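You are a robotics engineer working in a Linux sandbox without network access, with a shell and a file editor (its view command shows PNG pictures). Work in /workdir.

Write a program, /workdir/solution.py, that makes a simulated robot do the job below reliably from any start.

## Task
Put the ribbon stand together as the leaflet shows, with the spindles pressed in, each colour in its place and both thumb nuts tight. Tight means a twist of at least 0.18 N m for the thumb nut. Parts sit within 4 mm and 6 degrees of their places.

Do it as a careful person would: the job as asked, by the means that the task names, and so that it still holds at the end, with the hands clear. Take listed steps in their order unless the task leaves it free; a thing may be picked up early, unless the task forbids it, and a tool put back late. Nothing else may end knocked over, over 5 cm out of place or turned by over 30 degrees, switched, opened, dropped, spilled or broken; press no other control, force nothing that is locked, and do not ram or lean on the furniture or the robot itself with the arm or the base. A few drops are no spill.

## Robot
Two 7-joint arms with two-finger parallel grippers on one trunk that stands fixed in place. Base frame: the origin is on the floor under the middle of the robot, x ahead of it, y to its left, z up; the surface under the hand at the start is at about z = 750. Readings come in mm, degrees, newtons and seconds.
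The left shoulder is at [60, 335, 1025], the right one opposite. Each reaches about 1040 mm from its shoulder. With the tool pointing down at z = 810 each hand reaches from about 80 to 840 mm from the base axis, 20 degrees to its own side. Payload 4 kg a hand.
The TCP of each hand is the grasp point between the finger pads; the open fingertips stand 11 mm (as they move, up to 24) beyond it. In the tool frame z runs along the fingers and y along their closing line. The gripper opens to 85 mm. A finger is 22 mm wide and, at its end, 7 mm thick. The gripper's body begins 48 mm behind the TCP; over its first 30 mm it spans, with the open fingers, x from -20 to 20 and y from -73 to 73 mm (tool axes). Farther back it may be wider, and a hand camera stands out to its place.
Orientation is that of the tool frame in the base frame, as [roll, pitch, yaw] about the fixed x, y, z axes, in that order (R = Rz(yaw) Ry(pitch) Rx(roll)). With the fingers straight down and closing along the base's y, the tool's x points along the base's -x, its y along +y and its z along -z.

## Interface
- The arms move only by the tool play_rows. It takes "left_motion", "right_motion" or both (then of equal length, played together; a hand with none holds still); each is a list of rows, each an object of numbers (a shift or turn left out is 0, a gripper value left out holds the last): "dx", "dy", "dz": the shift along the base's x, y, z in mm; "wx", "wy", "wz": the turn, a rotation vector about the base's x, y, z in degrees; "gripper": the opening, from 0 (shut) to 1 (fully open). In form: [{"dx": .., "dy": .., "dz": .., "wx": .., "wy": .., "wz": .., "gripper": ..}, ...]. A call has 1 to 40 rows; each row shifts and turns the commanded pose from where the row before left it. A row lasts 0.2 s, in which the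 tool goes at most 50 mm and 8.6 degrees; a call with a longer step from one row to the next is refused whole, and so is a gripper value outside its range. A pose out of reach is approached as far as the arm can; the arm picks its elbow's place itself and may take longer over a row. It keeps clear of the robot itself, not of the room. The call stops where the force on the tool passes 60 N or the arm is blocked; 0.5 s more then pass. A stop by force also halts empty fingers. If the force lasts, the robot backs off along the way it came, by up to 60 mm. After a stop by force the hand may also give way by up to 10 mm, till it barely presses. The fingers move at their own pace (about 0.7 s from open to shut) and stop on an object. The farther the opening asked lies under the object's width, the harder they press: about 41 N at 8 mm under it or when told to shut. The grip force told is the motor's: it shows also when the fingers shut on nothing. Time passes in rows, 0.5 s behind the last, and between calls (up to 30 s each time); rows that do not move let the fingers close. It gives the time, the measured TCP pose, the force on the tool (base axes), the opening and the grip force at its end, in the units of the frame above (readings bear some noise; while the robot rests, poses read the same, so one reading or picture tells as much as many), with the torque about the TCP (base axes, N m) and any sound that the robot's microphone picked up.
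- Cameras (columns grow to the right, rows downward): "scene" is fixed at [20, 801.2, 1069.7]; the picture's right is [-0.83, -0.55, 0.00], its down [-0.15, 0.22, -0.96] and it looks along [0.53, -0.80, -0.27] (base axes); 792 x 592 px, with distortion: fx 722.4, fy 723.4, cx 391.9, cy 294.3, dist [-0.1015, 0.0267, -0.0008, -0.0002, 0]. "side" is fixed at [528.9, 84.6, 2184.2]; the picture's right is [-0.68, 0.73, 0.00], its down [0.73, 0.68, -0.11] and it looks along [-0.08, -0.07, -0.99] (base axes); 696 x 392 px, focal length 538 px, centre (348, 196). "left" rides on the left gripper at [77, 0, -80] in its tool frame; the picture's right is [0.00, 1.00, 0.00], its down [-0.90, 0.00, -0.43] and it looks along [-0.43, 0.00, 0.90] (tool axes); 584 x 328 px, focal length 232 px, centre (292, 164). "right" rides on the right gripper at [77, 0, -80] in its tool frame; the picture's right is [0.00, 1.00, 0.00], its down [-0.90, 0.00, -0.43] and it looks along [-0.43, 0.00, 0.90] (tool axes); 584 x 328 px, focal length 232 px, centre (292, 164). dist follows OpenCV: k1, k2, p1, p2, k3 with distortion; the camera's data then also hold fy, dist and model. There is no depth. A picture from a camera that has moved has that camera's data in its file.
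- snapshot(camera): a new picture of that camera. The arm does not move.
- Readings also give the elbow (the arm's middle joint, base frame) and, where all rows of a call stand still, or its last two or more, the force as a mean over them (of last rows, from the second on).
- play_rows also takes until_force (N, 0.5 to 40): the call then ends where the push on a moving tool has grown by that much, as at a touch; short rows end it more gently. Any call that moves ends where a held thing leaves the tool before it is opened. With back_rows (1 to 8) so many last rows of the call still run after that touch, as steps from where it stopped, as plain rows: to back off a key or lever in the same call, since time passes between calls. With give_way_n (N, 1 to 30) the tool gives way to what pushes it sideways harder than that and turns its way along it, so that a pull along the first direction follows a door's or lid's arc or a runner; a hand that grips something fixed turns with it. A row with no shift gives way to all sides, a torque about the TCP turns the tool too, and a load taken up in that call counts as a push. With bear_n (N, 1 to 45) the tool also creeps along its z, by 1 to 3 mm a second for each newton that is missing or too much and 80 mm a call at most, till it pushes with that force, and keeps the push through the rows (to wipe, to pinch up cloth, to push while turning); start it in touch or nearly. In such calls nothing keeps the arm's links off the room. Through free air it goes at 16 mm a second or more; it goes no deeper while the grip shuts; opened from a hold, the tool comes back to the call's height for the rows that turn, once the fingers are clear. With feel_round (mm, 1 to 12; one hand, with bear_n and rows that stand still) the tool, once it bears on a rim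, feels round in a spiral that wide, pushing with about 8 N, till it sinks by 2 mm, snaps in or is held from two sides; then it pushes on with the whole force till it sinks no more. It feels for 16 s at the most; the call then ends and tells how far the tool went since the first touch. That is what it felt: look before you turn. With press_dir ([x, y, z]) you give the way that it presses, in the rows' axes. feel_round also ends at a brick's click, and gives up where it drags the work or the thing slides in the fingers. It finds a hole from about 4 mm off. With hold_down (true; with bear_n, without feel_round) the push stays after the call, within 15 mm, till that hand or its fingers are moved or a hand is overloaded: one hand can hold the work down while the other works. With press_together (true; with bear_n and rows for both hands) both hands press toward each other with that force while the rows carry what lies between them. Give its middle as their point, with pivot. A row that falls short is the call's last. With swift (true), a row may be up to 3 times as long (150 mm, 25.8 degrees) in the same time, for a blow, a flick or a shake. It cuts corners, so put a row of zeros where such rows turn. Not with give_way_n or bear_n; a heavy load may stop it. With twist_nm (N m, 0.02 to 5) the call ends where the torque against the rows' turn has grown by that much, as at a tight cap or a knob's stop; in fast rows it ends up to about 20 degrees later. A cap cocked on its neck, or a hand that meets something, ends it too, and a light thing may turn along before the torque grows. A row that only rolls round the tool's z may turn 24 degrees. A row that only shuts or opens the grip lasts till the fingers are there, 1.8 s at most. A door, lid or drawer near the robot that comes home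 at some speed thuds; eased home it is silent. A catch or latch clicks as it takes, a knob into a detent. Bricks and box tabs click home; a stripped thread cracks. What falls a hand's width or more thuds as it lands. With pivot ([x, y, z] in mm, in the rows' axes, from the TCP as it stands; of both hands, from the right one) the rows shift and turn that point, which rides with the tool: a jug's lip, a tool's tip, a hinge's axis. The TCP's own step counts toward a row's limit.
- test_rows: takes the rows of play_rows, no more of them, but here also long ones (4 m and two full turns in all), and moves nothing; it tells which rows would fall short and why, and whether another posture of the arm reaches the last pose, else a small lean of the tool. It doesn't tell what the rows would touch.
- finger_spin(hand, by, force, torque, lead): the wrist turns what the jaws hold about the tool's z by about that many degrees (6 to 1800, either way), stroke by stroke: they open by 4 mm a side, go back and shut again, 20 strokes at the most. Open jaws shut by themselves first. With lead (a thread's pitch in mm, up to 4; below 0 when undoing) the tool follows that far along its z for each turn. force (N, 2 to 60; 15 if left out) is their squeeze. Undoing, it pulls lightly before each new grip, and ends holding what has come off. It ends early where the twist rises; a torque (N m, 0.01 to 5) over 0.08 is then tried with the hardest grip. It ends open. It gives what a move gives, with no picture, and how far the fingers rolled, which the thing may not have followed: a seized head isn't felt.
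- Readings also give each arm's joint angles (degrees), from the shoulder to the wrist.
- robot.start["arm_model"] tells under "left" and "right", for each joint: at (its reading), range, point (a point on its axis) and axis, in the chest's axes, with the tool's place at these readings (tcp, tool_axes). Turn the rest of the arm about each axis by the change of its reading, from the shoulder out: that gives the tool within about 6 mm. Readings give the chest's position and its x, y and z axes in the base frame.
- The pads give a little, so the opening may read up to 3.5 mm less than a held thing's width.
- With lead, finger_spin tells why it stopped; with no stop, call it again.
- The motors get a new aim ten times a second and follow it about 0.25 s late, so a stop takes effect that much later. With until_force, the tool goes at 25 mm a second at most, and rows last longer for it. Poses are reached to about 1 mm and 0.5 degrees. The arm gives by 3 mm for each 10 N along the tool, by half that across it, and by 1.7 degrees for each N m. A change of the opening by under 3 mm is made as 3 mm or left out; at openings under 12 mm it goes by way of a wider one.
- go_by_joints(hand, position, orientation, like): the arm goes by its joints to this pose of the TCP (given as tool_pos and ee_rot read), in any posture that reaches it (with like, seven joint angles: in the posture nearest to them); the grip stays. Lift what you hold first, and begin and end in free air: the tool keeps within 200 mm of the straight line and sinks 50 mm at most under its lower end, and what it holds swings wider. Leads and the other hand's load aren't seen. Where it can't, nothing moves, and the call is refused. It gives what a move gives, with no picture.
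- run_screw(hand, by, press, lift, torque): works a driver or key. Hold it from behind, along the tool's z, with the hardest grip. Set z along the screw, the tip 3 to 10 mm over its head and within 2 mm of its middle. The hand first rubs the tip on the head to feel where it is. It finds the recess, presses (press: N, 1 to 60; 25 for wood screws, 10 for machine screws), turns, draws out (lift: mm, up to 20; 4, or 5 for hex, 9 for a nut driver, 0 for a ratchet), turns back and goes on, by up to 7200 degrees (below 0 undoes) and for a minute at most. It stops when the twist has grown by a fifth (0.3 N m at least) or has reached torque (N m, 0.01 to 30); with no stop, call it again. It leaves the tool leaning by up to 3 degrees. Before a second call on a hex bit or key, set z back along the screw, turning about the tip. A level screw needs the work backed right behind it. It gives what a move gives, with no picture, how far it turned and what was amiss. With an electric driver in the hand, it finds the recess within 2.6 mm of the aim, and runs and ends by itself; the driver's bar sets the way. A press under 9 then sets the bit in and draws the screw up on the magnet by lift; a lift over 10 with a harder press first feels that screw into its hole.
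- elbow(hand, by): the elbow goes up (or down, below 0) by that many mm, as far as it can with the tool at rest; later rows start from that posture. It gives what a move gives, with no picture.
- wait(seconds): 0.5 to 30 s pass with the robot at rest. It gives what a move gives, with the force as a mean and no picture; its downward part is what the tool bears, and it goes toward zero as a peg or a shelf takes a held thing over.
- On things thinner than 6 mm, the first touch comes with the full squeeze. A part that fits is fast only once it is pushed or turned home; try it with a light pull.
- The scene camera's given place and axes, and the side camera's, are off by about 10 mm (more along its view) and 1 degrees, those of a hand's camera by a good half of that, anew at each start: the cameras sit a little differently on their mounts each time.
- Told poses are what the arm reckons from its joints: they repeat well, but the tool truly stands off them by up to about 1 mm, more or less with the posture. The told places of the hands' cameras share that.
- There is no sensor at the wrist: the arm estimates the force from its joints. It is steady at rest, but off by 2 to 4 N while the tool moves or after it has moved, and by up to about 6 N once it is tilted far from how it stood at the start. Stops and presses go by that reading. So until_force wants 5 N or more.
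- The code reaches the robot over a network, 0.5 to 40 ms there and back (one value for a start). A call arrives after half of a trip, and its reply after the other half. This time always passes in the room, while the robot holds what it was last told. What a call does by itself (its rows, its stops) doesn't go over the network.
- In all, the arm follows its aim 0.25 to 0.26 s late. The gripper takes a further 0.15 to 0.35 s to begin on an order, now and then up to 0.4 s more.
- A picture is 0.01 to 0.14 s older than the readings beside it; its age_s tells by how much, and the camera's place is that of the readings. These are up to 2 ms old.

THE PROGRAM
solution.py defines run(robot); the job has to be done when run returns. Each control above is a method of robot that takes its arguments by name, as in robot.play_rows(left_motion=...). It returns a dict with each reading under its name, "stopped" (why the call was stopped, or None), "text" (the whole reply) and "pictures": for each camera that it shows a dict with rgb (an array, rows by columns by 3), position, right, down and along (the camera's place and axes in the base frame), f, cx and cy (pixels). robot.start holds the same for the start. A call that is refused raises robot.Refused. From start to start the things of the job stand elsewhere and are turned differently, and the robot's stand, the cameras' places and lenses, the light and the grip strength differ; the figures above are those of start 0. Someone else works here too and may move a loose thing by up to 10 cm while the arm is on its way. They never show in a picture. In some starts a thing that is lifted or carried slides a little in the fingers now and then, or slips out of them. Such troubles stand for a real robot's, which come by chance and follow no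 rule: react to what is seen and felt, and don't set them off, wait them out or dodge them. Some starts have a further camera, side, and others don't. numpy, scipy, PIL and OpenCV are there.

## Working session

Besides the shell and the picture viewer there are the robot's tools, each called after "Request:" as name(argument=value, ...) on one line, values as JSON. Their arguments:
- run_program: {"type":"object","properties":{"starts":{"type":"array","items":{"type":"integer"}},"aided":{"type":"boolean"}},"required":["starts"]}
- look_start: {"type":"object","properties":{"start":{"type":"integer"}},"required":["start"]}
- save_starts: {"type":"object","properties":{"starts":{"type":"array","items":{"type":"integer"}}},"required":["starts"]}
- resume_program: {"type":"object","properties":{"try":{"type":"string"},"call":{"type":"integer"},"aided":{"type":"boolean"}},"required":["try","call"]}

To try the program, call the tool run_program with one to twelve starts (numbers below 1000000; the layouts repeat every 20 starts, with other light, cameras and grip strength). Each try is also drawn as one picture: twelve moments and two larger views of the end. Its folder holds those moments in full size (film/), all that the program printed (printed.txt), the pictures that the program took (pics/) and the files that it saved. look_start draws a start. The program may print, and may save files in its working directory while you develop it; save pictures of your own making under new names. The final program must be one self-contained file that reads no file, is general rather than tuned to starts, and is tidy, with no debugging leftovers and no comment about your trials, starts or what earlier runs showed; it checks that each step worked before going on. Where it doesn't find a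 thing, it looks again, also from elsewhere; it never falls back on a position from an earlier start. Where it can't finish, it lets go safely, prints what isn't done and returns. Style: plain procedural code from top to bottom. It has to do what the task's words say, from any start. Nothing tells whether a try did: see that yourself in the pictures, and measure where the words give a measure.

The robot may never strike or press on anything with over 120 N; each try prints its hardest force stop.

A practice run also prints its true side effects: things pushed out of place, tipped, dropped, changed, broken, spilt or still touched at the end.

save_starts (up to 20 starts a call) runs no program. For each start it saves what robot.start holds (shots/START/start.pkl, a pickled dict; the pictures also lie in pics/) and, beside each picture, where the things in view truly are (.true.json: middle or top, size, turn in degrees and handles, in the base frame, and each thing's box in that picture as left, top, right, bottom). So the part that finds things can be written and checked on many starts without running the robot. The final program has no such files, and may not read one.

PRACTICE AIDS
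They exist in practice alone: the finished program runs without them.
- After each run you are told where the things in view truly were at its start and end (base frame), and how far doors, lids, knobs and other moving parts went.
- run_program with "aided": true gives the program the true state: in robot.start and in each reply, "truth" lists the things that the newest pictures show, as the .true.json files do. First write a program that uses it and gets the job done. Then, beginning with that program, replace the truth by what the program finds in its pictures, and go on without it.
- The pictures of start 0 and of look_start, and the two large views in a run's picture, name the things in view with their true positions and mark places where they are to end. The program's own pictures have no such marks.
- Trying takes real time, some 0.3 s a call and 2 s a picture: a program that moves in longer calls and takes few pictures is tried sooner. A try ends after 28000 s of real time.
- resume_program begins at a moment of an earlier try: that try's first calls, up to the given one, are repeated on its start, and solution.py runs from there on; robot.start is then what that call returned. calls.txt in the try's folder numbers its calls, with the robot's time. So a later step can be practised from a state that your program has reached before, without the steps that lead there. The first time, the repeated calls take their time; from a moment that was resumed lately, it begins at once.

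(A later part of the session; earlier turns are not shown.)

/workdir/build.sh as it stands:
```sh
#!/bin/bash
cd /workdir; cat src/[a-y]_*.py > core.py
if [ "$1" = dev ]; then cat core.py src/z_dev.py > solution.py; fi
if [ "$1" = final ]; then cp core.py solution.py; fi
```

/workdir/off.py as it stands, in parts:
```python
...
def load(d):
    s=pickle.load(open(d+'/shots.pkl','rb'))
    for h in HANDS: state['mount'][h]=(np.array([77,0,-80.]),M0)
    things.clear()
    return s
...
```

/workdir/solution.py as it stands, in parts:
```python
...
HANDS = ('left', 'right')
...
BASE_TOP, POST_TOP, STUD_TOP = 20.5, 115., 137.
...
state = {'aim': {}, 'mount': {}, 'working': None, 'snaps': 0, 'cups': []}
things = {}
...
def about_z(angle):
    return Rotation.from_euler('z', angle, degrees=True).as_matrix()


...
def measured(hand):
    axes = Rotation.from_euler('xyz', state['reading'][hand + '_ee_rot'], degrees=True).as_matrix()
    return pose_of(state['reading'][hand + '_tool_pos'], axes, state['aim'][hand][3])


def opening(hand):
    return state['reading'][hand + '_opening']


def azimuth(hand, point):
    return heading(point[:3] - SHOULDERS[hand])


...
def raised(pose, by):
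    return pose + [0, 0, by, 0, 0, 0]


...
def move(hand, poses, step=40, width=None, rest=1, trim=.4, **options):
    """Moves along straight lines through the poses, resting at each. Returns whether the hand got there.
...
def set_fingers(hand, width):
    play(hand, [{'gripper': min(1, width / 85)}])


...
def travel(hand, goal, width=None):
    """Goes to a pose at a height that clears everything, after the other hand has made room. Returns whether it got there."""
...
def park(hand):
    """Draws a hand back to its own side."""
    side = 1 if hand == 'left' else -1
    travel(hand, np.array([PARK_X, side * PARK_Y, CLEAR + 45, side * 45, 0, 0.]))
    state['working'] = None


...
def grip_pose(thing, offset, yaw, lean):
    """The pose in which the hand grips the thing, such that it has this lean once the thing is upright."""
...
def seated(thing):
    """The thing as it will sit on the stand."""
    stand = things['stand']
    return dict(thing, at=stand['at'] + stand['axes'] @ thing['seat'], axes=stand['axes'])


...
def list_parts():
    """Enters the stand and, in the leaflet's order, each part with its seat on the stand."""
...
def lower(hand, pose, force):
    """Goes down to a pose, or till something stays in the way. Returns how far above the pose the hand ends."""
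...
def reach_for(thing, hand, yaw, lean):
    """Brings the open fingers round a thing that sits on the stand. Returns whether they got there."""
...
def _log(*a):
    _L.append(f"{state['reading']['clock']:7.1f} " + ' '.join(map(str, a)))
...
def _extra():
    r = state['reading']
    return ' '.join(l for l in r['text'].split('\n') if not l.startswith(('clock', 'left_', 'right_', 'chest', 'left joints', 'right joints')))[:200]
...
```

View /workdir/runs/024_start153/film.png

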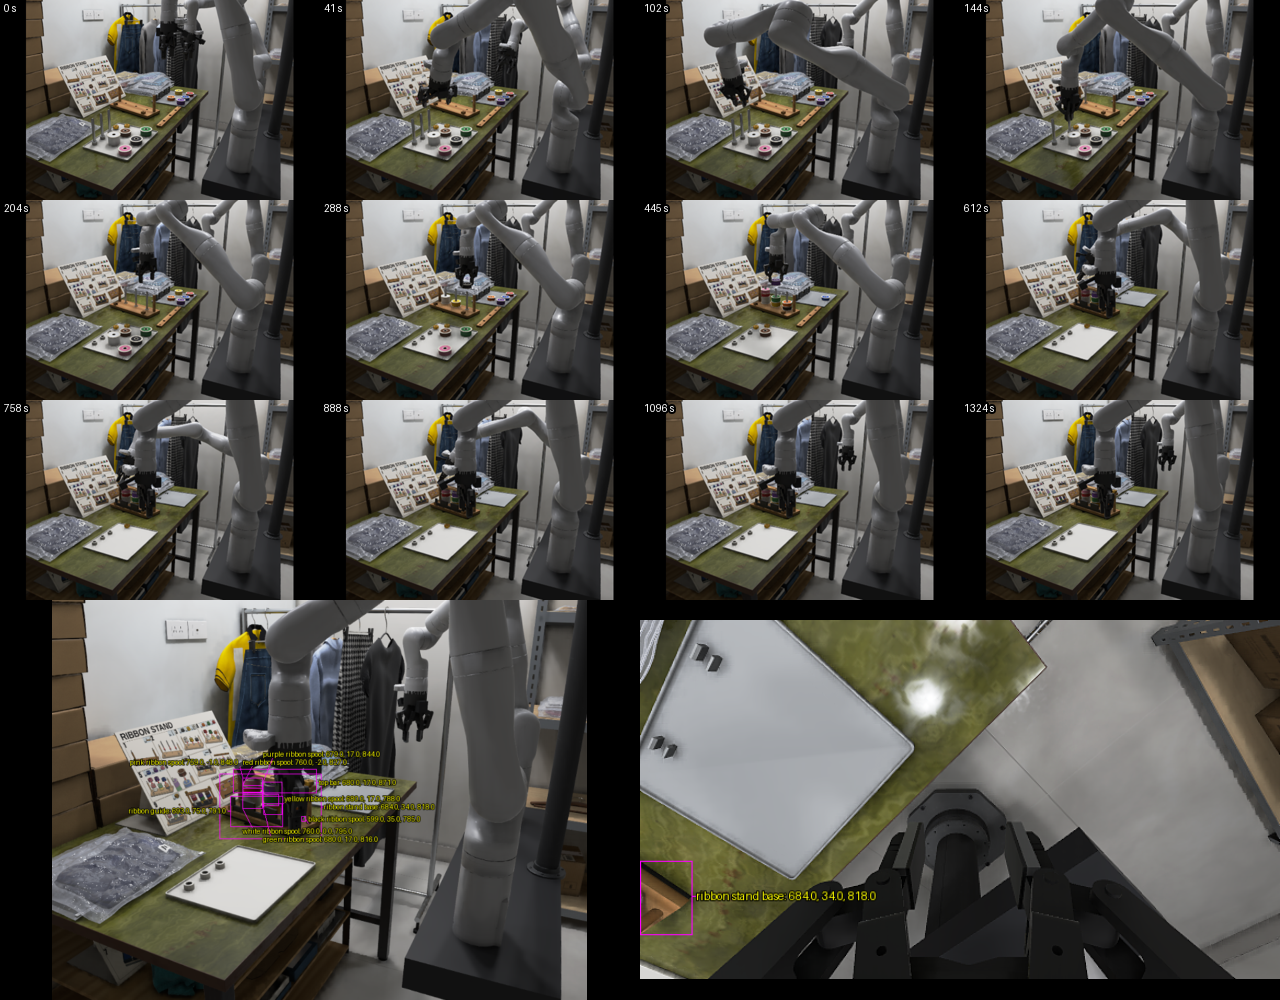

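```bash
cd /workdir && cat > exp_tight.py <<'EOF'


def _run(robot):
    parts = list_parts()
    state.update(robot=robot, reading=robot.start, working=None)
    state['aim'] = dict(left=np.array([400, 430, 944, 45, 0, 0.]), right=np.array([400, -430, 944, -45, 0, 0.]))
    for h in HANDS: state['aim'][h] = measured(h)
    stand = things['stand']
    stand.update(at=np.array([684.4, 33.9, 750.]), axes=about_z(-102.54), state='loose')
    bar = things['bar']; bar.update(seated(bar), state='placed')
    hand = 'left'
    pose = grip_pose(bar, -41, -12.54, 0)
    _log('BAR', pose)
    travel(hand, raised(pose, 45), width=44)
    lower(hand, pose, 8)
    set_fingers(hand, 0)
    d = -150 * stand['axes'][:, 1]
    move(hand, [pose + np.r_[d, 0, 0, 0]], step=8, trim=0)
    set_fingers(hand, 44)
    stand['at'] = stand['at'] + d
    move(hand, [raised(state['aim'][hand], 50)])
    state['mount']['left'] = (np.array([73.7, .1, -71.6]), _MOUNT)
    for name in ('nut 1', 'nut 2'):
        nut = things[name]
        nut['seat'][2] = POST_TOP + 12
        nut.update(seated(nut), state='placed')
    for name in ('nut 1', 'nut 2'):
        nut = things[name]
        yaw = azimuth(hand, nut['at'])
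        _log('REACH', name, reach_for(nut, hand, yaw, 0))
        def phase():
            out = []
            for y in yaw + np.arange(0, 30, 3):
                move(hand, [grip_pose(nut, 0, y, 0)], trim=0)
                set_fingers(hand, 24)
                out.append(opening(hand))
                set_fingers(hand, 32)
            return out
        p = phase()
        print(name, 'phase', p)
        flat = yaw + np.angle(-np.sum(np.array(p) * np.exp(2j * np.pi * np.arange(10) / 10)), deg=True) / 12
        print(' flat at', round(flat - yaw, 1))
        for t in (.18, .22, .26, .32, .45):
            move(hand, [grip_pose(nut, 0, flat, 0)], trim=0)
            r = state['reading'] = robot.finger_spin(hand=hand, by=20, torque=t, force=25)
            state['aim'][hand] = measured(hand)
            _log('SPIN', t, _extra())
            p = phase()
            flat = yaw + np.angle(-np.sum(np.array(p) * np.exp(2j * np.pi * np.arange(10) / 10)), deg=True) / 12
            print(' torque', t, r['fingers rolled'], str(r['stopped'])[:30], 'flat at', round(flat - yaw, 1))
        set_fingers(hand, 42)
        move(hand, [raised(state['aim'][hand], 50)])
    park(hand)
EOF
python3 - <<'EOF'
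import pickle, numpy as np
S=pickle.load(open('/workdir/runs/024_start153/shots.pkl','rb'))
m=S[-1]['mount']['left']
open('/workdir/_m.py','w').write('\n_MOUNT = np.array(%r)\n'%m[1].tolist())
print(m)
EOF
./build.sh dev && cat _m.py exp_tight.py >> solution.py && python3 -c "import solution"
```

```text
(array([ 73.6668519 ,   0.07934641, -71.60349851]), array([[-0.00165376, -0.90394452, -0.42764655],
       [ 0.99999657, -0.00236319,  0.00112811],
       [-0.00203036, -0.42764322,  0.90394533]]))
```

Request:
resume_program(try="024_start153", call=796)

```text
start 153: the program ran to its end; ended at 1885 s after 399 calls; force stops 0; side effects: none; picture: runs/025_start153/film.png
truly, at the start (base frame, mm): ribbon stand base middle [685.0, 37.0, 818.0], turned 168.0 degrees; white ribbon spool middle [562.0, 409.0, 775.0], turned -90.0 degrees; red ribbon spool middle [480.0, -353.0, 764.0], turned -90.0 degrees; pink ribbon spool middle [480.0, 453.0, 764.0], turned -90.0 degrees; yellow ribbon spool middle [560.0, -351.0, 768.0], turned 113.0 degrees; green ribbon spool middle [480.0, 277.0, 768.0], turned -90.0 degrees; purple ribbon spool middle [480.0, -177.0, 768.0], turned -90.0 degrees; black ribbon spool middle [480.0, 365.0, 764.0], turned -90.0 degrees; orange ribbon spool middle [562.0, -221.0, 764.0], turned -90.0 degrees; blue ribbon spool middle [480.0, -265.0, 764.0], turned -90.0 degrees; brown ribbon spool middle [562.0, 321.0, 764.0], turned -90.0 degrees; ribbon guide middle [638.0, -265.0, 774.0], turned -90.0 degrees; top bar middle [463.0, 34.0, 756.0], turned -89.0 degrees; spindle middle [630.0, 455.0, 813.0], turned -90.0 degrees; spindle middle [630.0, 400.0, 813.0], turned -90.0 degrees; spindle middle [630.0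, 345.0, 813.0], turned -90.0 degrees
truly, at the end (base frame, mm): ribbon stand base middle [544.0, 64.0, 818.0], turned 166.0 degrees; white ribbon spool middle [620.0, 28.0, 795.0], turned -110.0 degrees; red ribbon spool middle [620.0, 27.0, 827.0], turned -87.0 degrees; pink ribbon spool middle [619.0, 28.0, 848.0], turned -93.0 degrees; yellow ribbon spool middle [539.0, 46.0, 788.0], turned 111.0 degrees; green ribbon spool middle [539.0, 47.0, 816.0], turned -94.0 degrees; purple ribbon spool middle [539.0, 47.0, 844.0], turned -92.0 degrees; black ribbon spool middle [459.0, 66.0, 785.0], turned -93.0 degrees; orange ribbon spool middle [459.0, 66.0, 806.0], turned -93.0 degrees; blue ribbon spool middle [459.0, 65.0, 827.0], turned -90.0 degrees; brown ribbon spool middle [459.0, 66.0, 848.0], turned -95.0 degrees; ribbon guide middle [554.0, 105.0, 791.0], turned 166.0 degrees; top bar middle [539.0, 47.0, 871.0], turned -13.0 degrees; spindle middle [460.0, 66.0, 817.0], turned -92.0 degrees; spindle middle [620.0, 28.0, 817.0], turned -43.0 degrees; spindle middle [540.0, 47.0, 817.0], turned -95.0 degrees
nut 1 phase [25.6, 25.6, 25.2, 25.2, 25.6, 25.6, 26.0, 26.0, 26.0, 26.0]
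 flat at 7.5
 torque 0.18 0.0 the twist at the wrist rose to flat at 7.5
 torque 0.22 1.0 the twist at the wrist rose to flat at 7.5
 torque 0.26 1.0 the twist at the wrist rose to flat at 7.5
 torque 0.32 20.0 None flat at 7.5
 torque 0.45 20.0 None flat at 7.5
nut 2 phase [25.2, 25.2, 25.6, 25.6, 26.0, 26.0, 26.0, 26.0, 25.6, 25.6]
 flat at 1.5
 torque 0.18 1.0 the twist at the wrist rose to flat at 1.5
 torque 0.22 2.0 the twist at the wrist rose to flat at 1.5
 torque 0.26 2.0 the twist at the wrist rose to flat at 1.5
 torque 0.32 2.0 the twist at the wrist rose to flat at 0.8
 torque 0.45 20.0 None flat at 0.6
clock 1885.4 pictures 2
```

```bash
cd /workdir && ls -la --time-style=full-iso runs/025_start153 | head -12 && ./build.sh final && python3 -c "import solution" && wc -l solution.py && grep -nE "open\(|pickle|truth|print\(" solution.py; (python3 -m pyflakes solution.py 2>&1 || true) | head; cat src/b_vision.py
```

```text
total 2740
drwxr-xr-x   4 agent agent    4096 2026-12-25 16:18:13.930235602 +0000 .
drwxr-xr-x 134 agent agent    4096 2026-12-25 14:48:58.838039878 +0000 ..
-rw-r--r--   1 agent agent   26788 1970-01-01 00:00:00.000000000 +0000 calls.txt
drwxr-xr-x   2 agent agent    4096 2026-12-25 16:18:13.894235601 +0000 film
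-rw-r--r--   1 agent agent 1471217 1970-01-01 00:00:00.000000000 +0000 film.png
-rw-r--r--   1 agent agent   32450 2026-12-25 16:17:14.925280442 +0000 log.txt
drwxr-xr-x   2 agent agent    4096 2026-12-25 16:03:41.968716148 +0000 pics
-rw-r--r--   1 agent agent     721 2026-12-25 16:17:14.925766932 +0000 printed.txt
-rw-r--r--   1 agent agent 1154511 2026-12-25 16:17:14.925766932 +0000 shots.pkl
-rw-r--r--   1 agent agent   91279 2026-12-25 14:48:58.844455803 +0000 solution.py
1626 solution.py
1622:        print('The robot refused a move:', refusal)
1626:    print('Not done: ' + ', '.join(undone) if undone else 'The ribbon stand is put together.')
python3.13: No module named pyflakes


# ---------------------------------------------------------------- seeing

def make_view(hand, picture, pose, opening):
    """A picture with its camera's place and a mask of what the gripper leaves free."""
    rgb = picture['rgb']
    if picture.get('dist') is not None:
        lens = np.array([[picture['f'], 0, picture['cx']], [0, picture.get('fy', picture['f']), picture['cy']], [0, 0, 1]])
        plain_lens = np.array([lens[0], [0, picture['f'], picture['cy']], lens[2]])
        rgb = cv2.undistort(rgb, lens, np.array(picture['dist'], float), None, plain_lens)
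    view = dict(hand=hand, pose=pose, rgb=cv2.GaussianBlur(rgb.astype(np.float32), (0, 0), .6), f=picture['f'],
                centre=np.array([picture['cx'], picture['cy']]) - .5)
    place_camera(view, *state['mount'][hand])
    fingers = [np.array([(x, y, z) for y, z in outline for x in (x0, x1)]) @ tool_axes(pose).T + pose[:3]
               for outline, x0, x1 in gripper_parts(opening)[:7]]
    view['free'] = cv2.erode(left_free(view, fingers), np.ones((3, 7), np.uint8))
    view['free'][:3] = view['free'][-3:] = view['free'][:, :3] = view['free'][:, -3:] = 0
    return view


def left_free(view, covers):
    """A mask of the picture without these convex solids, each given by points."""
    free = np.ones(view['rgb'].shape[:2], np.float32)
    for points in covers:
        if ((points - view['eye']) @ view['axes'][:, 2]).min() > 1:
            cv2.fillConvexPoly(free, cv2.convexHull(project(view, points).round().astype(np.int32)), 0)
    return free


def place_camera(view, offset, axes):
    tool = tool_axes(view['pose'])
    view['eye'], view['axes'] = view['pose'][:3] + tool @ offset, tool @ axes


def project(view, points):
    q = (points - view['eye']) @ view['axes']
    return q[..., :2] / np.maximum(q[..., 2:], 1) * view['f'] + view['centre']


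def unproject(view, pixel, z):
    ray = view['axes'] @ np.r_[(pixel - view['centre']) / view['f'], 1]
    return view['eye'] + ray * (z - view['eye'][2]) / ray[2]


def sample(image, pixels, border=cv2.BORDER_CONSTANT):
    flat = pixels.astype(np.float32).reshape(len(pixels), -1, 2)
    values = cv2.remap(image, flat, None, cv2.INTER_LINEAR, borderMode=border)
    return values.reshape(pixels.shape[:-1] + image.shape[2:])


def contour(thing, eye):
    """Points on a thing's edges and round outlines as seen from the eye, and their tangents."""
    form, eye = looks_of(thing), (eye - thing['at']) @ thing['axes']
    rows = [form['edges']]
    for radius, foot, top in form['rims']:
        rim = ring(0, 0, top, radius, 1.7)
        rim[(rim[:, :2] @ eye[:2] > radius ** 2) == (eye[2] > top), 2] = foot
        rows.append(rim)
    for x, y, foot_radius, top_radius, foot, top in form['flanks']:
        slope, toward = (top_radius - foot_radius) / (top - foot), math.atan2(eye[1] - y, eye[0] - x)
        spread = math.acos(np.clip((foot_radius + slope * (eye[2] - foot)) / (math.hypot(eye[0] - x, eye[1] - y) + 1e-6), -1, 1))
        if .8 < spread < 2.6:
            rises = np.linspace(1.5, top - foot - 1.5, max(5, int((top - foot) / 4)))[:, None]
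            for a in (toward - spread, toward + spread):
                outward = np.array([math.cos(a), math.sin(a), 0])
                upward = UP + slope * outward
                rows.append(np.hstack([[x, y, foot] + outward * foot_radius + rises * upward, 0 * rises + upward]))
        elif slope:
            rows.append(ring(x, y, foot, foot_radius))
    rows = np.vstack(rows)
    return rows[:, :3] @ thing['axes'].T + thing['at'], rows[:, 3:] @ thing['axes'].T


def hidden(points, eye, blockers):
    """Which points lie behind or inside one of the blockers."""
    blocked = np.zeros(len(points), bool)
    for thing in blockers:
        form = looks_of(thing)
        start, rays = (eye - thing['at']) @ thing['axes'], (points - eye) @ thing['axes'] + 1e-9
        parts = [(x, y, r, r, foot, top, True) for x, y, r, foot, top in form['rods']] + [box + (False,) for box in form['boxes']]
        for x, y, hx, hy, foot, top, is_round in parts:
            middle, half = np.array([x, y, (foot + top) / 2]) - start, np.array([hx, hy, (top - foot) / 2]) - .4
            near, far = (middle - half * np.sign(rays)) / rays, (middle + half * np.sign(rays)) / rays
            enter, leave = near.max(1), np.minimum(far.min(1), 1)
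            if is_round:
                square = (rays[:, :2] ** 2).sum(1)
                closest = rays[:, :2] @ middle[:2] / square
                chord = np.sqrt(np.maximum(0, closest ** 2 - (middle[:2] @ middle[:2] - half[0] ** 2) / square))
                enter, leave = np.maximum(enter, closest - chord), np.minimum(leave, closest + chord)
            blocked |= enter < leave
    return blocked


def visible(points, view, blockers):
    return (sample(view['free'], project(view, points)) > .99) & ~hidden(points, view['eye'], blockers)


def known_things(group=()):
    return list(group) + [t for t in things.values() if t['state'] != 'lost' and not any(t is g for g in group)]


def edge_profiles(group, views, moves, reach):
    """For each visible contour point: how far the moves shift it across its edge, and the edge strength along there."""
    shifts, strengths = [], []
    offsets = np.arange(-reach - 1, reach + 1.01, .25)
    for view in views:
        points, tangents = map(np.vstack, zip(*(contour(thing, view['eye']) for thing in group)))
        keep = visible(points, view, known_things(group))
        along = project(view, points + tangents) - project(view, points)
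        keep &= np.linalg.norm(along, axis=1) > .25 * view['f'] / np.linalg.norm(points - view['eye'], axis=1)
        if not keep.any():
            continue
        points, along = points[keep], along[keep] / np.linalg.norm(along[keep], axis=1, keepdims=True)
        pixels, across = project(view, points), along[:, ::-1] * [1, -1]
        moved = [project(view, points + m[:3] + np.cross(m[3:], points - group[0]['at'])) for m in moves]
        shifts.append(((np.array(moved) - pixels) * across).sum(2).T)
        line = pixels[:, None] + across[:, None] * offsets[:, None]
        colours = sum(sample(view['rgb'], line + along[:, None] * s, cv2.BORDER_REPLICATE) for s in (-1, 0, 1)) / 3
        strength = np.linalg.norm(colours[:, 6:] - colours[:, :-6], axis=2)
        strengths.append(strength * (sample(view['free'], line[:, 3:-3]) > .5))
    if not shifts:
        return np.zeros((0, len(moves))), None, None
    return np.vstack(shifts), np.vstack(strengths), offsets[3:-3]


def displace(group, move):
    turn, pivot = Rotation.from_rotvec(move[3:]).as_matrix(), group[0]['at']
    for thing in group:
        thing['at'], thing['axes'] = pivot + turn @ (thing['at'] - pivot) + move[:3], turn @ thing['axes']


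def edge_peaks(strength, offsets):
    """The offset of each profile's nearest clear peak, and its weight."""
    inner = strength[:, 1:-1]
    peaks = inner * ((inner >= strength[:, :-2]) & (inner > strength[:, 2:]))
    i = (np.sqrt(peaks) * np.exp(-(offsets[1:-1] / 1.8) ** 2)).argmax(1)
    before, top, after = (strength[np.arange(len(i)), i + k] for k in range(3))
    fine = np.clip((after - before) / (2 * (2 * top - before - after) + 1e-6), -.5, .5)
    found = peaks[np.arange(len(i)), i]
    return offsets[i + 1] + .25 * fine, found ** 2 / (found ** 2 + 10 ** 2)


def fit(group, views, moves, span):
    """Moves a rigid group of things by up to span units of each move till its contour lies on the edges in the views.

    Returns the share of the visible contour that has an edge under it, and the number of contour points seen."""
    moves = np.array(moves, float)
    shifts, strength, offsets = edge_profiles(group, views, moves, 3)
    if len(shifts) < 12:
        return 0., 0
    total = np.zeros(len(moves))
    if span:
        reach = min(60, math.ceil(np.abs(shifts).sum(1).max() * span)) + 2
        shifts, strength, offsets = edge_profiles(group, views, moves, reach)
        crest = np.maximum(0, strength - cv2.blur(strength, (25, 1)))
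        crest = cv2.GaussianBlur(crest / (crest + 8), (0, 0), sigmaX=2, sigmaY=.01)
        steps = np.linspace(-span, span, 2 * min(10, math.ceil(span * 1.5)) + 1)
        trials = np.array(list(itertools.product(steps, repeat=len(moves))))
        some = np.arange(0, len(shifts), 1 + len(shifts) // 400)
        index = np.clip(((trials @ shifts[some].T - offsets[0]) * 4).round().astype(int), 0, len(offsets) - 1)
        total = trials[(crest[some, index].mean(1) - .01 * np.linalg.norm(trials, axis=1) / span).argmax()]
        displace(group, total @ moves)
    for _ in range(3):
        shifts, strength, offsets = edge_profiles(group, views, moves, 3)
        if len(shifts) < 12:
            return 0., 0
        found, weight = edge_peaks(strength, offsets)
        step = np.zeros(len(moves))
        for scale in (1.5, 1., .7, .5, .5):
            w = weight / (1 + ((found - shifts @ step) / scale) ** 2)
            step = np.linalg.solve(shifts.T @ (shifts * w[:, None]) + .5 * np.eye(len(moves)), shifts.T @ (w * found) - .1 * total)
        displace(group, step @ moves)
        total = total + step
    return float(np.mean(weight * np.exp(-((found - shifts @ step) / .9) ** 2))), len(found)


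SLIDES = [(1, 0, 0, 0, 0, 0), (0, 1, 0, 0, 0, 0), (0, 0, 3, 0, 0, 0)]


def turn_about(thing, axis, point):
    """The move that turns a thing about an axis through a point, so that its ends go about 1 mm."""
    size = max(25, np.linalg.norm(SHAPES[thing['kind']]['edges'][:, :3] @ thing['axes'].T + thing['at'] - point, axis=1).max())
    return np.r_[np.cross(axis, thing['at'] - point), axis] / size


def flat_moves(thing):
    """Sliding on a level surface and, unless the thing stands upright and is round, turning on it."""
    return SLIDES[:2] + [turn_about(thing, UP, middle_of(thing))] * (is_long(thing) or not is_upright(thing))


def fit_freely(thing, views, span):
    """Fits a round thing that may lie at any height and tilt, and notes how well it fits."""
    for reach in (span, span / 2) * (span > 0) + (0,):
        tips = [turn_about(thing, axis, middle_of(thing)) for axis in thing['axes'].T[:2]]
        rise = [(0, 0, 1.5, 0, 0, 0)]
        if reach:
            fit([thing], views, rise + tips, reach)
            fit([thing], views, rise + SLIDES[:2], reach)
    thing['quality'], thing['seen'] = fit([thing], views, rise + SLIDES[:2] + tips, 0)


def weight(found):
    """How much speaks for a fitted thing."""
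    return found['quality'] * found['seen'] ** .3


def level_grid(region, z, cell):
    x, y = np.meshgrid(np.arange(region[0], region[1], cell), np.arange(region[2], region[3], cell), indexing='ij')
    return np.stack([x, y, np.full_like(x, z, float)], -1)


def edge_field(view, grid):
    """The edges of a view laid on a level grid, as vectors of twice their direction, and where the view shows the grid."""
    pixels = project(view, grid)
    colours = cv2.GaussianBlur(sample(view['rgb'], pixels, cv2.BORDER_REPLICATE), (0, 0), .5)
    free = cv2.erode(sample(view['free'], pixels), np.ones((3, 3)))
    gx, gy = cv2.Sobel(colours, -1, 0, 1, scale=.25), cv2.Sobel(colours, -1, 1, 0, scale=.25)
    xx, yy, xy = (gx * gx).sum(2), (gy * gy).sum(2), (gx * gy).sum(2)
    return np.dstack([yy - xx, -2 * xy]) * (free / (xx + yy + 25 ** 2))[..., None], free


def doubled(tangents):
    return np.stack([tangents[..., 0] ** 2 - tangents[..., 1] ** 2, 2 * tangents[..., 0] * tangents[..., 1]], -1)


def upright_rod_scores(views, region, cell, thing):
    """How much each place of the region looks like an upright spindle."""
    total, seen, heights = 0, 0, thing['at'][2] + np.arange(35, 115, 15)
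    for view, z in itertools.product(views, heights):
        grid = level_grid(region, z, cell)
        field, free = edge_field(view, grid)
        away = grid[..., :2] - view['eye'][:2]
        distance = np.linalg.norm(away, axis=2, keepdims=True) + 1e-6
        cells, side = (grid[..., 1::-1] - grid[0, 0, 1::-1]) / cell, away / distance * [1, -1] * 6 / cell
        sides = [(sample(field, cells + s * side) * doubled(away / distance)).sum(2) for s in (-1, 1)]
        free = free * (distance[..., 0] > 15)
        total, seen = total + np.minimum(*sides) * free, seen + free
    return total / (seen + .15 * len(views) * len(heights)), 0 * total


def outline_scores(views, region, cell, thing):
    """How much each place of the region looks like the thing from above, at the best turn, and that turn."""
    turns = range(0, 180, 2) if is_long(thing) else range(0, 360, 15) if tilt_of(thing) else [0]
    points, tangents = contour(thing, thing['at'] + 5000 * UP)
    level_part = np.linalg.norm(tangents[:, :2], axis=1)
    keep = ~hidden(points, thing['at'] + 5000 * UP, [thing]) & (level_part > .5)
    points, tangents = points[keep], tangents[keep] / level_part[keep, None]
    half = int(np.linalg.norm(points[:, :2], axis=1).max() / cell) + 2
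    levels = (points[:, 2] / 6).round()
    levels = [levels == level for level in set(levels) if (levels == level).mean() > (.05 if tilt_of(thing) else .15)]
    fields = []
    for level in levels:
        layers, free = zip(*(edge_field(view, level_grid(region, points[level, 2].mean(), cell)) for view in views))
        fields.append(cv2.GaussianBlur(sum(layers) / np.maximum(1, sum(free))[..., None], (0, 0), .5))
    scores = np.zeros((len(turns),) + fields[0].shape[:2], np.float32)
    for (i, turn), (level, field) in itertools.product(enumerate(turns), list(zip(levels, fields))):
        kernel = np.zeros((2 * half + 1, 2 * half + 1, 2), np.float32)
        cells = ((points[level] @ about_z(turn).T)[:, :2] / cell).round().astype(int) + half
        np.add.at(kernel, tuple(cells.T), doubled(tangents[level] @ about_z(turn).T))
        scores[i] += sum(cv2.filter2D(field[..., k], -1, kernel[..., k], borderType=cv2.BORDER_CONSTANT) for k in (0, 1))
    return scores.max(0) / sum(level.sum() for level in levels), np.array(turns)[scores.argmax(0)]


def candidates(kind, views, region, count, heights, tilts=(0,)):
    """The places in the region where a thing of this kind fits the views best, at one of the heights and tilts.

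    The height is that of an upright thing's foot, or of a tilted thing's middle."""
    cell, models, scores, turns = 2.5 if SHAPES[kind]['boxes'] else 1.5, [], [], []
    for z, tilt in itertools.product(heights, tilts):
        model = dict(kind=kind, at=z * UP - tipped(tilt)[:, 2] * height_of(kind) / 2 * (tilt > 0), axes=tipped(tilt), state='loose')
        score, turn = (upright_rod_scores if kind == 'spindle' else outline_scores)(views, region, cell, model)
        grid = level_grid(region, z + (12 if tilt else 2), cell).reshape(-1, 3)
        taken = hidden(grid, grid.mean(0) + 50000 * UP, known_things()).reshape(score.shape)
        score[cv2.dilate(taken.astype(np.uint8), np.ones((7, 7))) > 0] = -1
        models, scores, turns = models + [model], scores + [score], turns + [turn]
    best, found = np.max(scores, 0), []
    while len(found) < count and best.max() > .08:
        i, j = np.unravel_index(best.argmax(), best.shape)
        k = np.argmax([score[i, j] for score in scores])
        trials = []
        for flip in (0, 180) if kind == 'stand' else (0,):
            turn, place = about_z(turns[k][i, j] + flip), [region[0] + i * cell, region[2] + j * cell, 0]
            thing = dict(models[k], at=turn @ models[k]['at'] + place, axes=turn @ models[k]['axes'])
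            if tilt_of(thing):
                fit_freely(thing, views, 4)
            else:
                thing['quality'], thing['seen'] = fit([thing], views, flat_moves(thing), 10 if kind in ('guide', 'spindle') else 4)
            trials.append(dict(thing, score=best[i, j]))
        found += trials
        cv2.circle(best, (int(j), int(i)), int(18 / cell), -1, -1)
    return found


def tones(view):
    """A view as lightness, yellowness and a mask of what neither the gripper nor a known thing on the table covers."""
    covers = [solid for thing in known_things() for solid in solids(thing)[thing['kind'] == 'stand':]]
    rgb = view['rgb'] + 12
    light = rgb.mean(2)
    yellow = (rgb[..., :2].mean(2) - rgb[..., 2]) / light
    return np.dstack([2 * np.log(light), 2.5 * yellow, view['free'] * left_free(view, covers)])


def rod_contrast(views, rods, spacing):
    """How much each rod (its middle, and its heading and slope in degrees) stands out as a grey band of a spindle's size."""
    turn, slope = np.radians(rods[:, 3:].T)
    axis = np.c_[np.cos(turn) * np.cos(slope), np.sin(turn) * np.cos(slope), np.sin(slope)]
    stations, total, seen = np.arange(spacing / 2 - 72, 72, spacing), 0, 0
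    for view in views:
        across = np.cross(axis, rods[:, :3] - view['eye'])
        across = project(view, rods[:, :3] + across / np.linalg.norm(across, axis=1, keepdims=True)) - project(view, rods[:, :3])
        line = project(view, rods[:, None, :3] + stations[:, None] * axis[:, None])
        light, yellow, free = sample(view['tones'], line[:, :, None] + np.c_[[-10, -3.5, 0, 3.5, 10]] * across[:, None, None]).T
        sides = np.minimum(1, [np.abs(light[1:4] - light[k]) * np.clip(1.6 - yellow[k], .3, 1)
                               + np.maximum(0, yellow[k] - yellow[1:4]) for k in (0, 4)])
        grey, alike = np.clip(2 - 1.6 * np.abs(yellow[1:4].mean(0)), 0, 1), np.clip(1.2 - .7 * np.abs(yellow[0] - yellow[4]), .4, 1)
        shown = free.min(0) > .9
        total, seen = total + np.mean(sides, 1).min(0) * grey * alike * shown, seen + shown
    return np.where(np.abs(stations) < 60, 1, -1) @ (total / np.maximum(seen, 2.5)) * spacing / 120


def lying_spindles(views, region):
    """The places in the region where a lying spindle fits the views best."""
    views, dice, found = [dict(view, tones=tones(view)) for view in views], np.random.default_rng(0), []
    rods = dice.uniform([region[0], region[2], TABLE + 7, 0, -8], [region[1], region[3], TABLE + 35, 180, 8], (200000, 5))
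    scores = np.concatenate([rod_contrast(views, some, 12) for some in np.split(rods, 20)])
    for _ in range(14):
        rod = rods[scores.argmax()]
        scores[(np.linalg.norm((rods - rod)[:, :2], axis=1) < 35) & (np.abs(wrapped(2 * (rods - rod)[:, 3])) < 40)] = -1
        spread = dice.normal(size=(500, 5)) * [14, 3, 8, 4, 9]
        trials = rod + np.c_[spread[:, :3] @ about_z(rod[3]).T, spread[:, 3:]]
        for _ in range(6):
            best = trials[np.argsort(-rod_contrast(views, trials, 4))[:40]]
            trials = dice.multivariate_normal(best.mean(0), 1.6 * np.cov(best.T), 250)
        rod = best.mean(0)
        for flip in (0, 180):
            axes = about_z(rod[3]) @ tipped(90 - rod[4] + flip)
            for back in height_of('spindle') / 2 + np.array([-18, 0, 18]):
                found.append(dict(kind='spindle', at=rod[:3] - axes[:, 2] * back, axes=axes, state='loose'))
                fit(found[-1:], views, [np.r_[axes[:, 2], 0, 0, 0]], 10)
                fit_freely(found[-1], views, 0)
    for rough, floor in itertools.product(sorted(found, key=weight)[-8:], (TABLE, TRAY, TRAY + 7, TABLE + BASE_TOP - 5)):
        axes = about_z(heading(rough['axes'][:, 2])) @ tipped(93)  # Its shadow may have drawn the fit off: lay it flat.
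        found.append(dict(rough, at=np.r_[rough['at'][:2], floor + 12], axes=axes))
        fit(found[-1:], views, flat_moves(found[-1]), 8)
        fit_freely(found[-1], views, 2)
    return found


def bare_places(views):
    """The roomiest places on the near half of the green table, away from its edges and from all that is on it."""
    grid, green, seen = level_grid((260, things['stand']['at'][0] + 50, -720, 850), TABLE + 1, 5), 0, 0
    for view in views:
        (r, g, b), free = np.moveaxis(sample(view['rgb'], project(view, grid)), 2, 0), sample(view['free'], project(view, grid))
        green, seen = green + free * (b < .75 * g) * (r < 1.15 * g), seen + free
    taken = hidden(grid.reshape(-1, 3) + 8 * UP, grid.mean((0, 1)) + 50000 * UP, known_things()).reshape(seen.shape)
    bare = cv2.medianBlur(((green > .4 * seen) & ~taken).astype(np.uint8), 3)
    room, places = 5 * cv2.distanceTransform(np.pad(bare, 1), cv2.DIST_L2, 5)[1:-1, 1:-1], []
    while room.max() > 50:
        i, j = np.unravel_index(room.argmax(), room.shape)
        places.append(grid[i, j] - UP)
        cv2.circle(room, (int(j), int(i)), 16, 0, -1)
    return places


def colours_at(thing, local_points, views):
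    """The colours that the views show at these points of a thing, view by view."""
    points = np.array(local_points, float)[:, :3] @ thing['axes'].T + thing['at']
    shown = [(view, visible(points, view, known_things([thing]))) for view in views]
    return [sample(view['rgb'], project(view, points[keep])) for view, keep in shown if keep.mean() > .3]
```

```bash
cd /workdir && cat src/c_find.py
```

```text
# ---------------------------------------------------------------- finding things

# The ranges of hue, saturation and brightness of each spool's label, taken relative to the flange beside it.
LABELS = dict(
    white=((-60, 300), (0, .13), (.98, 1.25)), black=((-60, 300), (0, .22), (.1, .48)), pink=((-48, -10), (.14, .5), (.7, 1.1)),
    red=((-9, 8), (.45, .85), (.55, 1.05)), brown=((10, 34), (.25, .65), (.3, .8)), orange=((14, 44), (.35, .9), (.8, 1.1)),
    yellow=((44, 68), (.2, .85), (.85, 1.1)), green=((110, 155), (.28, .7), (.4, .9)), blue=((208, 238), (.38, .85), (.6, 1.05)),
    purple=((252, 288), (.3, .7), (.4, .95)))
LEAST_QUALITY = dict(stand=.4, bar=.45, guide=.5, spindle=.45, nut=.42, white=.35)


def spool_colour(thing, views):
    """The colour of the spool whose top lies where this thing's top does, or None if there is none."""
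    circles = [np.r_[0, 0, SPOOL_HEIGHTS[thing['kind']]] + radius * ring(0, 0, 0, 1, .2)[:, :3] for radius in (24.8, 18.5, 3)]
    circles = [thing['at'] + circle @ thing['axes'].T for circle in circles]
    ratios = []
    for view in views:
        flange, label, hole = (sample(view['rgb'], project(view, circle)) for circle in circles)
        shown = [visible(circle, view, known_things([thing])) for circle in circles]
        both = shown[0] & shown[1]
        if both.mean() > .3:
            cream = np.median(flange[both], 0)
            has_hole = shown[2].mean() < .3 or thing['state'] == 'placed' or np.percentile(hole[shown[2]], 30) < .6 * cream.mean()
            if has_hole and cream.min() > max(60, .68 * cream.max()):
                ratios.append(np.median(label[both] / (flange[both] + 1), 0))
    if not ratios:
        return None
    hue, saturation, brightness = colorsys.rgb_to_hsv(*np.median(ratios, 0))
    tint = ((hue * 360 + 60) % 360 - 60, saturation, brightness)
    return next((colour for colour, ranges in LABELS.items() if all(a <= x <= b for x, (a, b) in zip(tint, ranges))), None)


def looks_right(thing, views, expected=False):
    """Whether a fitted thing has edges and colours enough to be the real one. Where it is expected, less will do."""
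    kind = thing['kind']
    if thing['quality'] < LEAST_QUALITY.get(kind, .45) - .12 * (expected and not is_upright(thing)) or thing['seen'] < 20:
        return False
    if kind in LABELS:
        colour = spool_colour(thing, views)
        least_without_colour = .55 - .12 * expected if is_lying(thing) else .6 if expected else 1
        return colour == kind or (colour is None and thing['quality'] > least_without_colour)
    probes = dict(stand=rectangle(0, 0, BASE_TOP, 48, 138), bar=rectangle(0, 0, 12, 10, 138), guide=rectangle(0, 0, 40, 1, 65),
                  nut=ring(0, 0, 14.3, 10), spindle=ring(0, 0, 119, 1))[kind]
    shown = colours_at(thing, probes, views)
    tints = [np.median(colours, 0) + 1 for colours in shown]
    if kind in ('stand', 'bar'):
        return any(r > g > b and b < .8 * r for r, g, b in tints)
    if kind == 'nut':
        return any(b < .88 * min(r, g) and r > .95 * g for r, g, b in tints)
    return all(tint.min() > .6 * tint.max() for tint in tints) or kind == 'spindle'


def floor_under(thing, views):
    """The height of what a loose round thing stands on: the green table or a grey tray."""
    form = SHAPES[thing['kind']]
    shown = colours_at(thing, ring(0, 0, 0, max(rod[2] for rod in form['rods']) + 4), views)
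    green = np.mean([np.mean(c[:, 2] < .75 * c[:, 1]) for c in shown]) if shown else 0
    return TABLE if green > .6 else TRAY


def settle(thing, views, kind, floor):
    """Refits a found thing as this kind on this floor, with its top on the same line of sight."""
    top = thing['at'] + UP * SHAPES[thing['kind']]['edges'][:, 2].max()
    height = SHAPES[kind]['edges'][:, 2].max()
    places = [unproject(view, project(view, top), floor + height) for view in views if visible(top[None], view, [])[0]]
    thing.update(kind=kind, at=np.r_[np.mean(places or [top], 0)[:2], floor])
    thing['quality'], thing['seen'] = fit([thing], views, flat_moves(thing), 3)


def find_spools(views, region, found):
    """Adds the upright spools in the region to those found so far, keeping the best seen one of each colour."""
    for thing in candidates('red', views, region, 9, [TRAY + 3]) + candidates('white', views, region, 9, [TRAY]):
        colour = spool_colour(thing, views) if thing['quality'] > .25 else None
        if colour and (colour == 'white') == (thing['kind'] == 'white'):
            settle(thing, views, colour, TRAY)
            if floor_under(thing, views) == TABLE:
                settle(thing, views, colour, TABLE)
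            if looks_right(thing, views) and (colour not in found or weight(thing) > weight(found[colour])):
                found[colour] = thing
    return found


def find(kind, views, region, floors=None):
    """The upright things of a kind in the region that aren't known yet, the likeliest first."""
    if kind in SPOOL_HEIGHTS and not floors:
        return [found for colour, found in find_spools(views, region, {}).items() if colour == kind]
    found = candidates(kind, views, region, 2 if kind == 'stand' else 10, floors or [TABLE if kind in ('stand', 'bar') else TRAY])
    for thing in found:
        if kind == 'nut' and thing['quality'] > .25 and floor_under(thing, views) == TABLE:
            settle(thing, views, kind, TABLE)
    return likeliest(found, views)


def cocked_spindles(views, region):
    """The ways in which a spindle that leans in the mouth of a free hole fits the views best."""
    found = []
    for spindle in (thing for thing in things.values() if thing['kind'] == 'spindle' and thing['state'] != 'placed'):
        mouth = np.r_[seated(spindle)['at'][:2], TABLE + BASE_TOP - 4]
        if region[0] < mouth[0] < region[1] and region[2] < mouth[1] < region[3]:
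            for tilt, turn in itertools.product((9, 18, 27), range(0, 360, 24)):
                found.append(dict(kind='spindle', at=mouth, axes=about_z(turn) @ tipped(tilt), state='loose'))
                fit(found[-1:], views, [turn_about(found[-1], axis, mouth) for axis in found[-1]['axes'].T[:2]], 10)
                fit_freely(found[-1], views, 0)
    return found


def find_fallen(kind, views, region):
    """The things of a kind in the region that lean, lie or stand on the stand's base, the likeliest first."""
    found = find(kind, views, region, [TABLE + BASE_TOP])
    if kind == 'spindle':
        found += lying_spindles(views, region) + cocked_spindles(views, region)
    elif not SHAPES[kind]['boxes']:
        found += candidates(kind, views, region, 6, TRAY + height_of(kind) / 2 + np.array([5, 15, 25, 35]), (10, 28, 46, 64))
        found += candidates(kind, views, region, 20, [TRAY + 27], [90]) if kind in SPOOL_HEIGHTS else []
    found = [thing for thing in found if thing['quality'] > .3 and thing['seen'] > 60]
    for thing in found:  # Edges that were there before anything fell don't count.
        thing['quality'] += .22 - max(.15, fit([dict(thing)], state['survey'], SLIDES[:2], 0)[0])
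    return likeliest(found, views)


def likeliest(found, views):
    """Those of the found things that look right, the best fitting first. None may lie in a known thing, in the table, or so
    far behind the stand that it may be a drawing on the leaflet."""
    known = [middle_of(thing) for thing in known_things() if thing['kind'] != 'stand']
    found = [thing for thing in found if middle_of(thing)[0] < things['stand'].get('at', WORKSPACE[1:])[0] + 185]
    found = [thing for thing in found if all(np.linalg.norm((middle_of(thing) - middle) * [1, 1, .6]) > 15 for middle in known)]
    found = [thing for thing in found if bottom_and_top(thing)[0] > TABLE - 7 and looks_right(thing, views)]
    return sorted(found, key=weight, reverse=True)


def around(point, reach):
    return (max(WORKSPACE[0], point[0] - reach), min(WORKSPACE[1], point[0] + reach),
            max(WORKSPACE[2], point[1] - reach), min(WORKSPACE[3], point[1] + reach))


def note(thing, found):
    thing.update(at=found['at'], axes=found['axes'], quality=found['quality'], state='loose')


def find_again(thing, views):
    """A list with the thing as the views show it about where it was last seen, or an empty one."""
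    if 'at' not in thing:
        return []
    trial = dict(thing)
    trial['quality'], trial['seen'] = fit([trial], views, flat_moves(trial), 4)
    return [trial] if looks_right(trial, views, expected=True) else []


def spot(thing, views, region):
    """Finds a loose thing in the views: where it was last seen, or else upright in the region. Returns whether it did."""
    thing['state'] = 'lost'
    for found in (find_again(thing, views) or find(thing['kind'], views, region))[:1]:
        note(thing, found)
    return thing['state'] == 'loose'


def spot_stand(views):
    """Finds the stand, with all that is on it, in the views. Returns whether it did."""
    stand = things['stand']
    group = [stand] + [thing for thing in things.values() if thing['state'] == 'placed']
    before, slides = dict(stand), SLIDES[:2] + [(0, 0, .5, 0, 0, 0)]

    def set_stand(place):
        stand.update(at=np.r_[place['at'][:2], TABLE], axes=place['axes'])
        for thing in group[1:]:
            thing.update(seated(thing))

    def fit_stand(place, span, least_seen):
        set_stand(place)
        quality, seen = fit(group, views, slides + flat_moves(stand)[2:], span)
        return quality * (seen > least_seen), seen, dict(stand)

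    quality, seen, best = fit_stand(before, 4, 40)
    turn = wrapped(heading(best['axes'][:, 0]) - heading(before['axes'][:, 0]))
    if quality < .42:
        for thing in group:
            thing['state'] = 'lost'
        places = candidates('stand', views, around(before['at'], 280), 3, [TABLE])
        places = [place for place in places if np.linalg.norm(place['at'] - before['at']) < 130]
        for thing in group:
            thing['state'] = 'loose' if thing is stand else 'placed'
        quality, seen, best = max((fit_stand(place, 3, 100) for place in places), key=lambda entry: entry[0], default=(0, 0, None))
    elif abs(turn) < 2.5:  # The less a picture shows of the stand, the less it tells about a small turn.
        set_stand(dict(best, axes=about_z(-turn / (1 + (seen / 400) ** 2)) @ best['axes']))
        fit(group, views, slides, 1)
        best = dict(stand)
    set_stand(before if quality < .42 else best)
    return quality >= .42


def fit_in_hand(thing, view, freedoms, span, slide=0, swing=0):
    """A copy of a held thing, slid down and swung in the fingers as given, then fitted to the view with these freedoms."""
    tool = tool_axes(view['pose'])
    pinch, turn = view['pose'][:3] + tool[:, 2] * 12, Rotation.from_rotvec(tool[:, 1] * swing, degrees=True).as_matrix()
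    arm = turn @ (thing['at'] - pinch) - slide * UP
    trial = dict(thing, at=pinch + arm, axes=turn @ thing['axes'])
    size = max(60, np.linalg.norm(SHAPES[thing['kind']]['edges'][:, :3], axis=1).max())
    ways = dict(level=np.r_[np.cross(tool[:, 1], UP), 0, 0, 0], slide=np.r_[UP, 0, 0, 0],
                swing=np.r_[np.cross(tool[:, 1], arm), tool[:, 1]] / size)
    moves = [ways[freedom] for freedom in freedoms]
    sideways = [np.r_[tool[:, 1], 0, 0, 0], np.r_[np.cross(UP, arm), UP] / size / 2][:1 + is_long(thing)]
    fit([trial], [view], moves, span)
    trial['quality'], trial['seen'] = fit([trial], [view], moves + sideways, 1)
    return dict(trial, grip=((trial['at'] - view['pose'][:3]) @ tool, tool.T @ trial['axes']))


def spot_in_hand(thing, view):
    """Measures how a held thing sits between the fingers. It is only taken to have slid or swung if that fits clearly better."""
    thing['state'], most_slide = 'lost', 28 if thing['kind'] == 'spindle' else GRIPS[thing['kind']][2] - 1
    best = fit_in_hand(thing, view, ['level' if view['pose'][4] < STEEP_LEAN else 'slide'], 4)
    slid = [fit_in_hand(thing, view, ['slide'], 3, slide) for slide in range(3, most_slide, 6)]
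    most_swing = 98 if thing['kind'] == 'spindle' and not is_upright(thing['origin'][0]) and best['quality'] < .35 else 21
    swings = range(-most_swing, most_swing + 1, 7) if best['quality'] < .35 or thing['shifted'] else [0] * is_long(thing)
    for trials in slid, [fit_in_hand(thing, view, ['level', 'slide', 'swing'], 8, 0, swing) for swing in swings]:
        trial = max(trials, key=lambda trial: trial['quality'] * trial['seen'], default=best)
        turn = Rotation.from_matrix(trial['axes'].T @ best['axes'])
        change = max(abs(trial['at'][2] - best['at'][2]), math.degrees(turn.magnitude()))
        gain = (trial['quality'] * trial['seen'] - best['quality'] * best['seen']) / max(1, trial['seen'], best['seen'])
        clear = change > 2.5 and gain > .08 if thing['shifted'] else change > 4 and gain > .15
        if clear and thing['at'][2] - trial['at'][2] < most_slide:
            best = dict(trial, shifted=True)
    thing.update(best if best['quality'] > .35 else {}, state='held')
    return best['quality'] > .35


def calibrate(hand, views):
    """Corrects the camera's mount till the spools stand at the same places in all views. Returns the misfit left."""
    offset, axes = state['mount'][hand]
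    sightings = []
    for view in views:
        for thing in candidates('red', [view], WORKSPACE, 7, [TRAY + 3]):
            quality, seen = fit([thing], [view], SLIDES, 1)
            quality, seen = fit([thing], [view], SLIDES, 0)
            colour = spool_colour(thing, [view]) if quality > .55 and seen > 90 else None
            top = (thing['at'] + UP * SPOOL_HEIGHTS['red'] - view['eye']) @ view['axes']
            if colour not in (None, 'white') and np.linalg.norm(top) < 420:
                sightings.append((view, colour, top, TRAY + SPOOL_HEIGHTS[colour]))
    colours = np.array([s[1] for s in sightings])
    if len(sightings) < len(set(colours)) + 5:
        return math.inf

    def misfit(x):
        state['mount'][hand] = offset + x[:3], axes @ Rotation.from_rotvec(x[3:], degrees=True).as_matrix()
        for view in views:
            place_camera(view, *state['mount'][hand])
        tops = [view['eye'] + view['axes'] @ top for view, _, top, _ in sightings]
        places = np.array([unproject(view, project(view, top), z)[:2] for (view, _, _, z), top in zip(sightings, tops)])
        places -= [places[colours == colour].mean(0) for colour in colours]
        heights = np.array([top[2] - s[3] for s, top in zip(sightings, tops)])
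        return np.r_[places.ravel(), heights / 10, x[:3] / 20, x[3:] / 2]

    correction = least_squares(misfit, np.zeros(6), loss='soft_l1', f_scale=.4).x
    return float(np.median(np.abs(misfit(correction)[:2 * len(sightings)])))
```

```bash
cd /workdir && ./build.sh dev && python3 -c "import solution"
```

```text
(no output)
```

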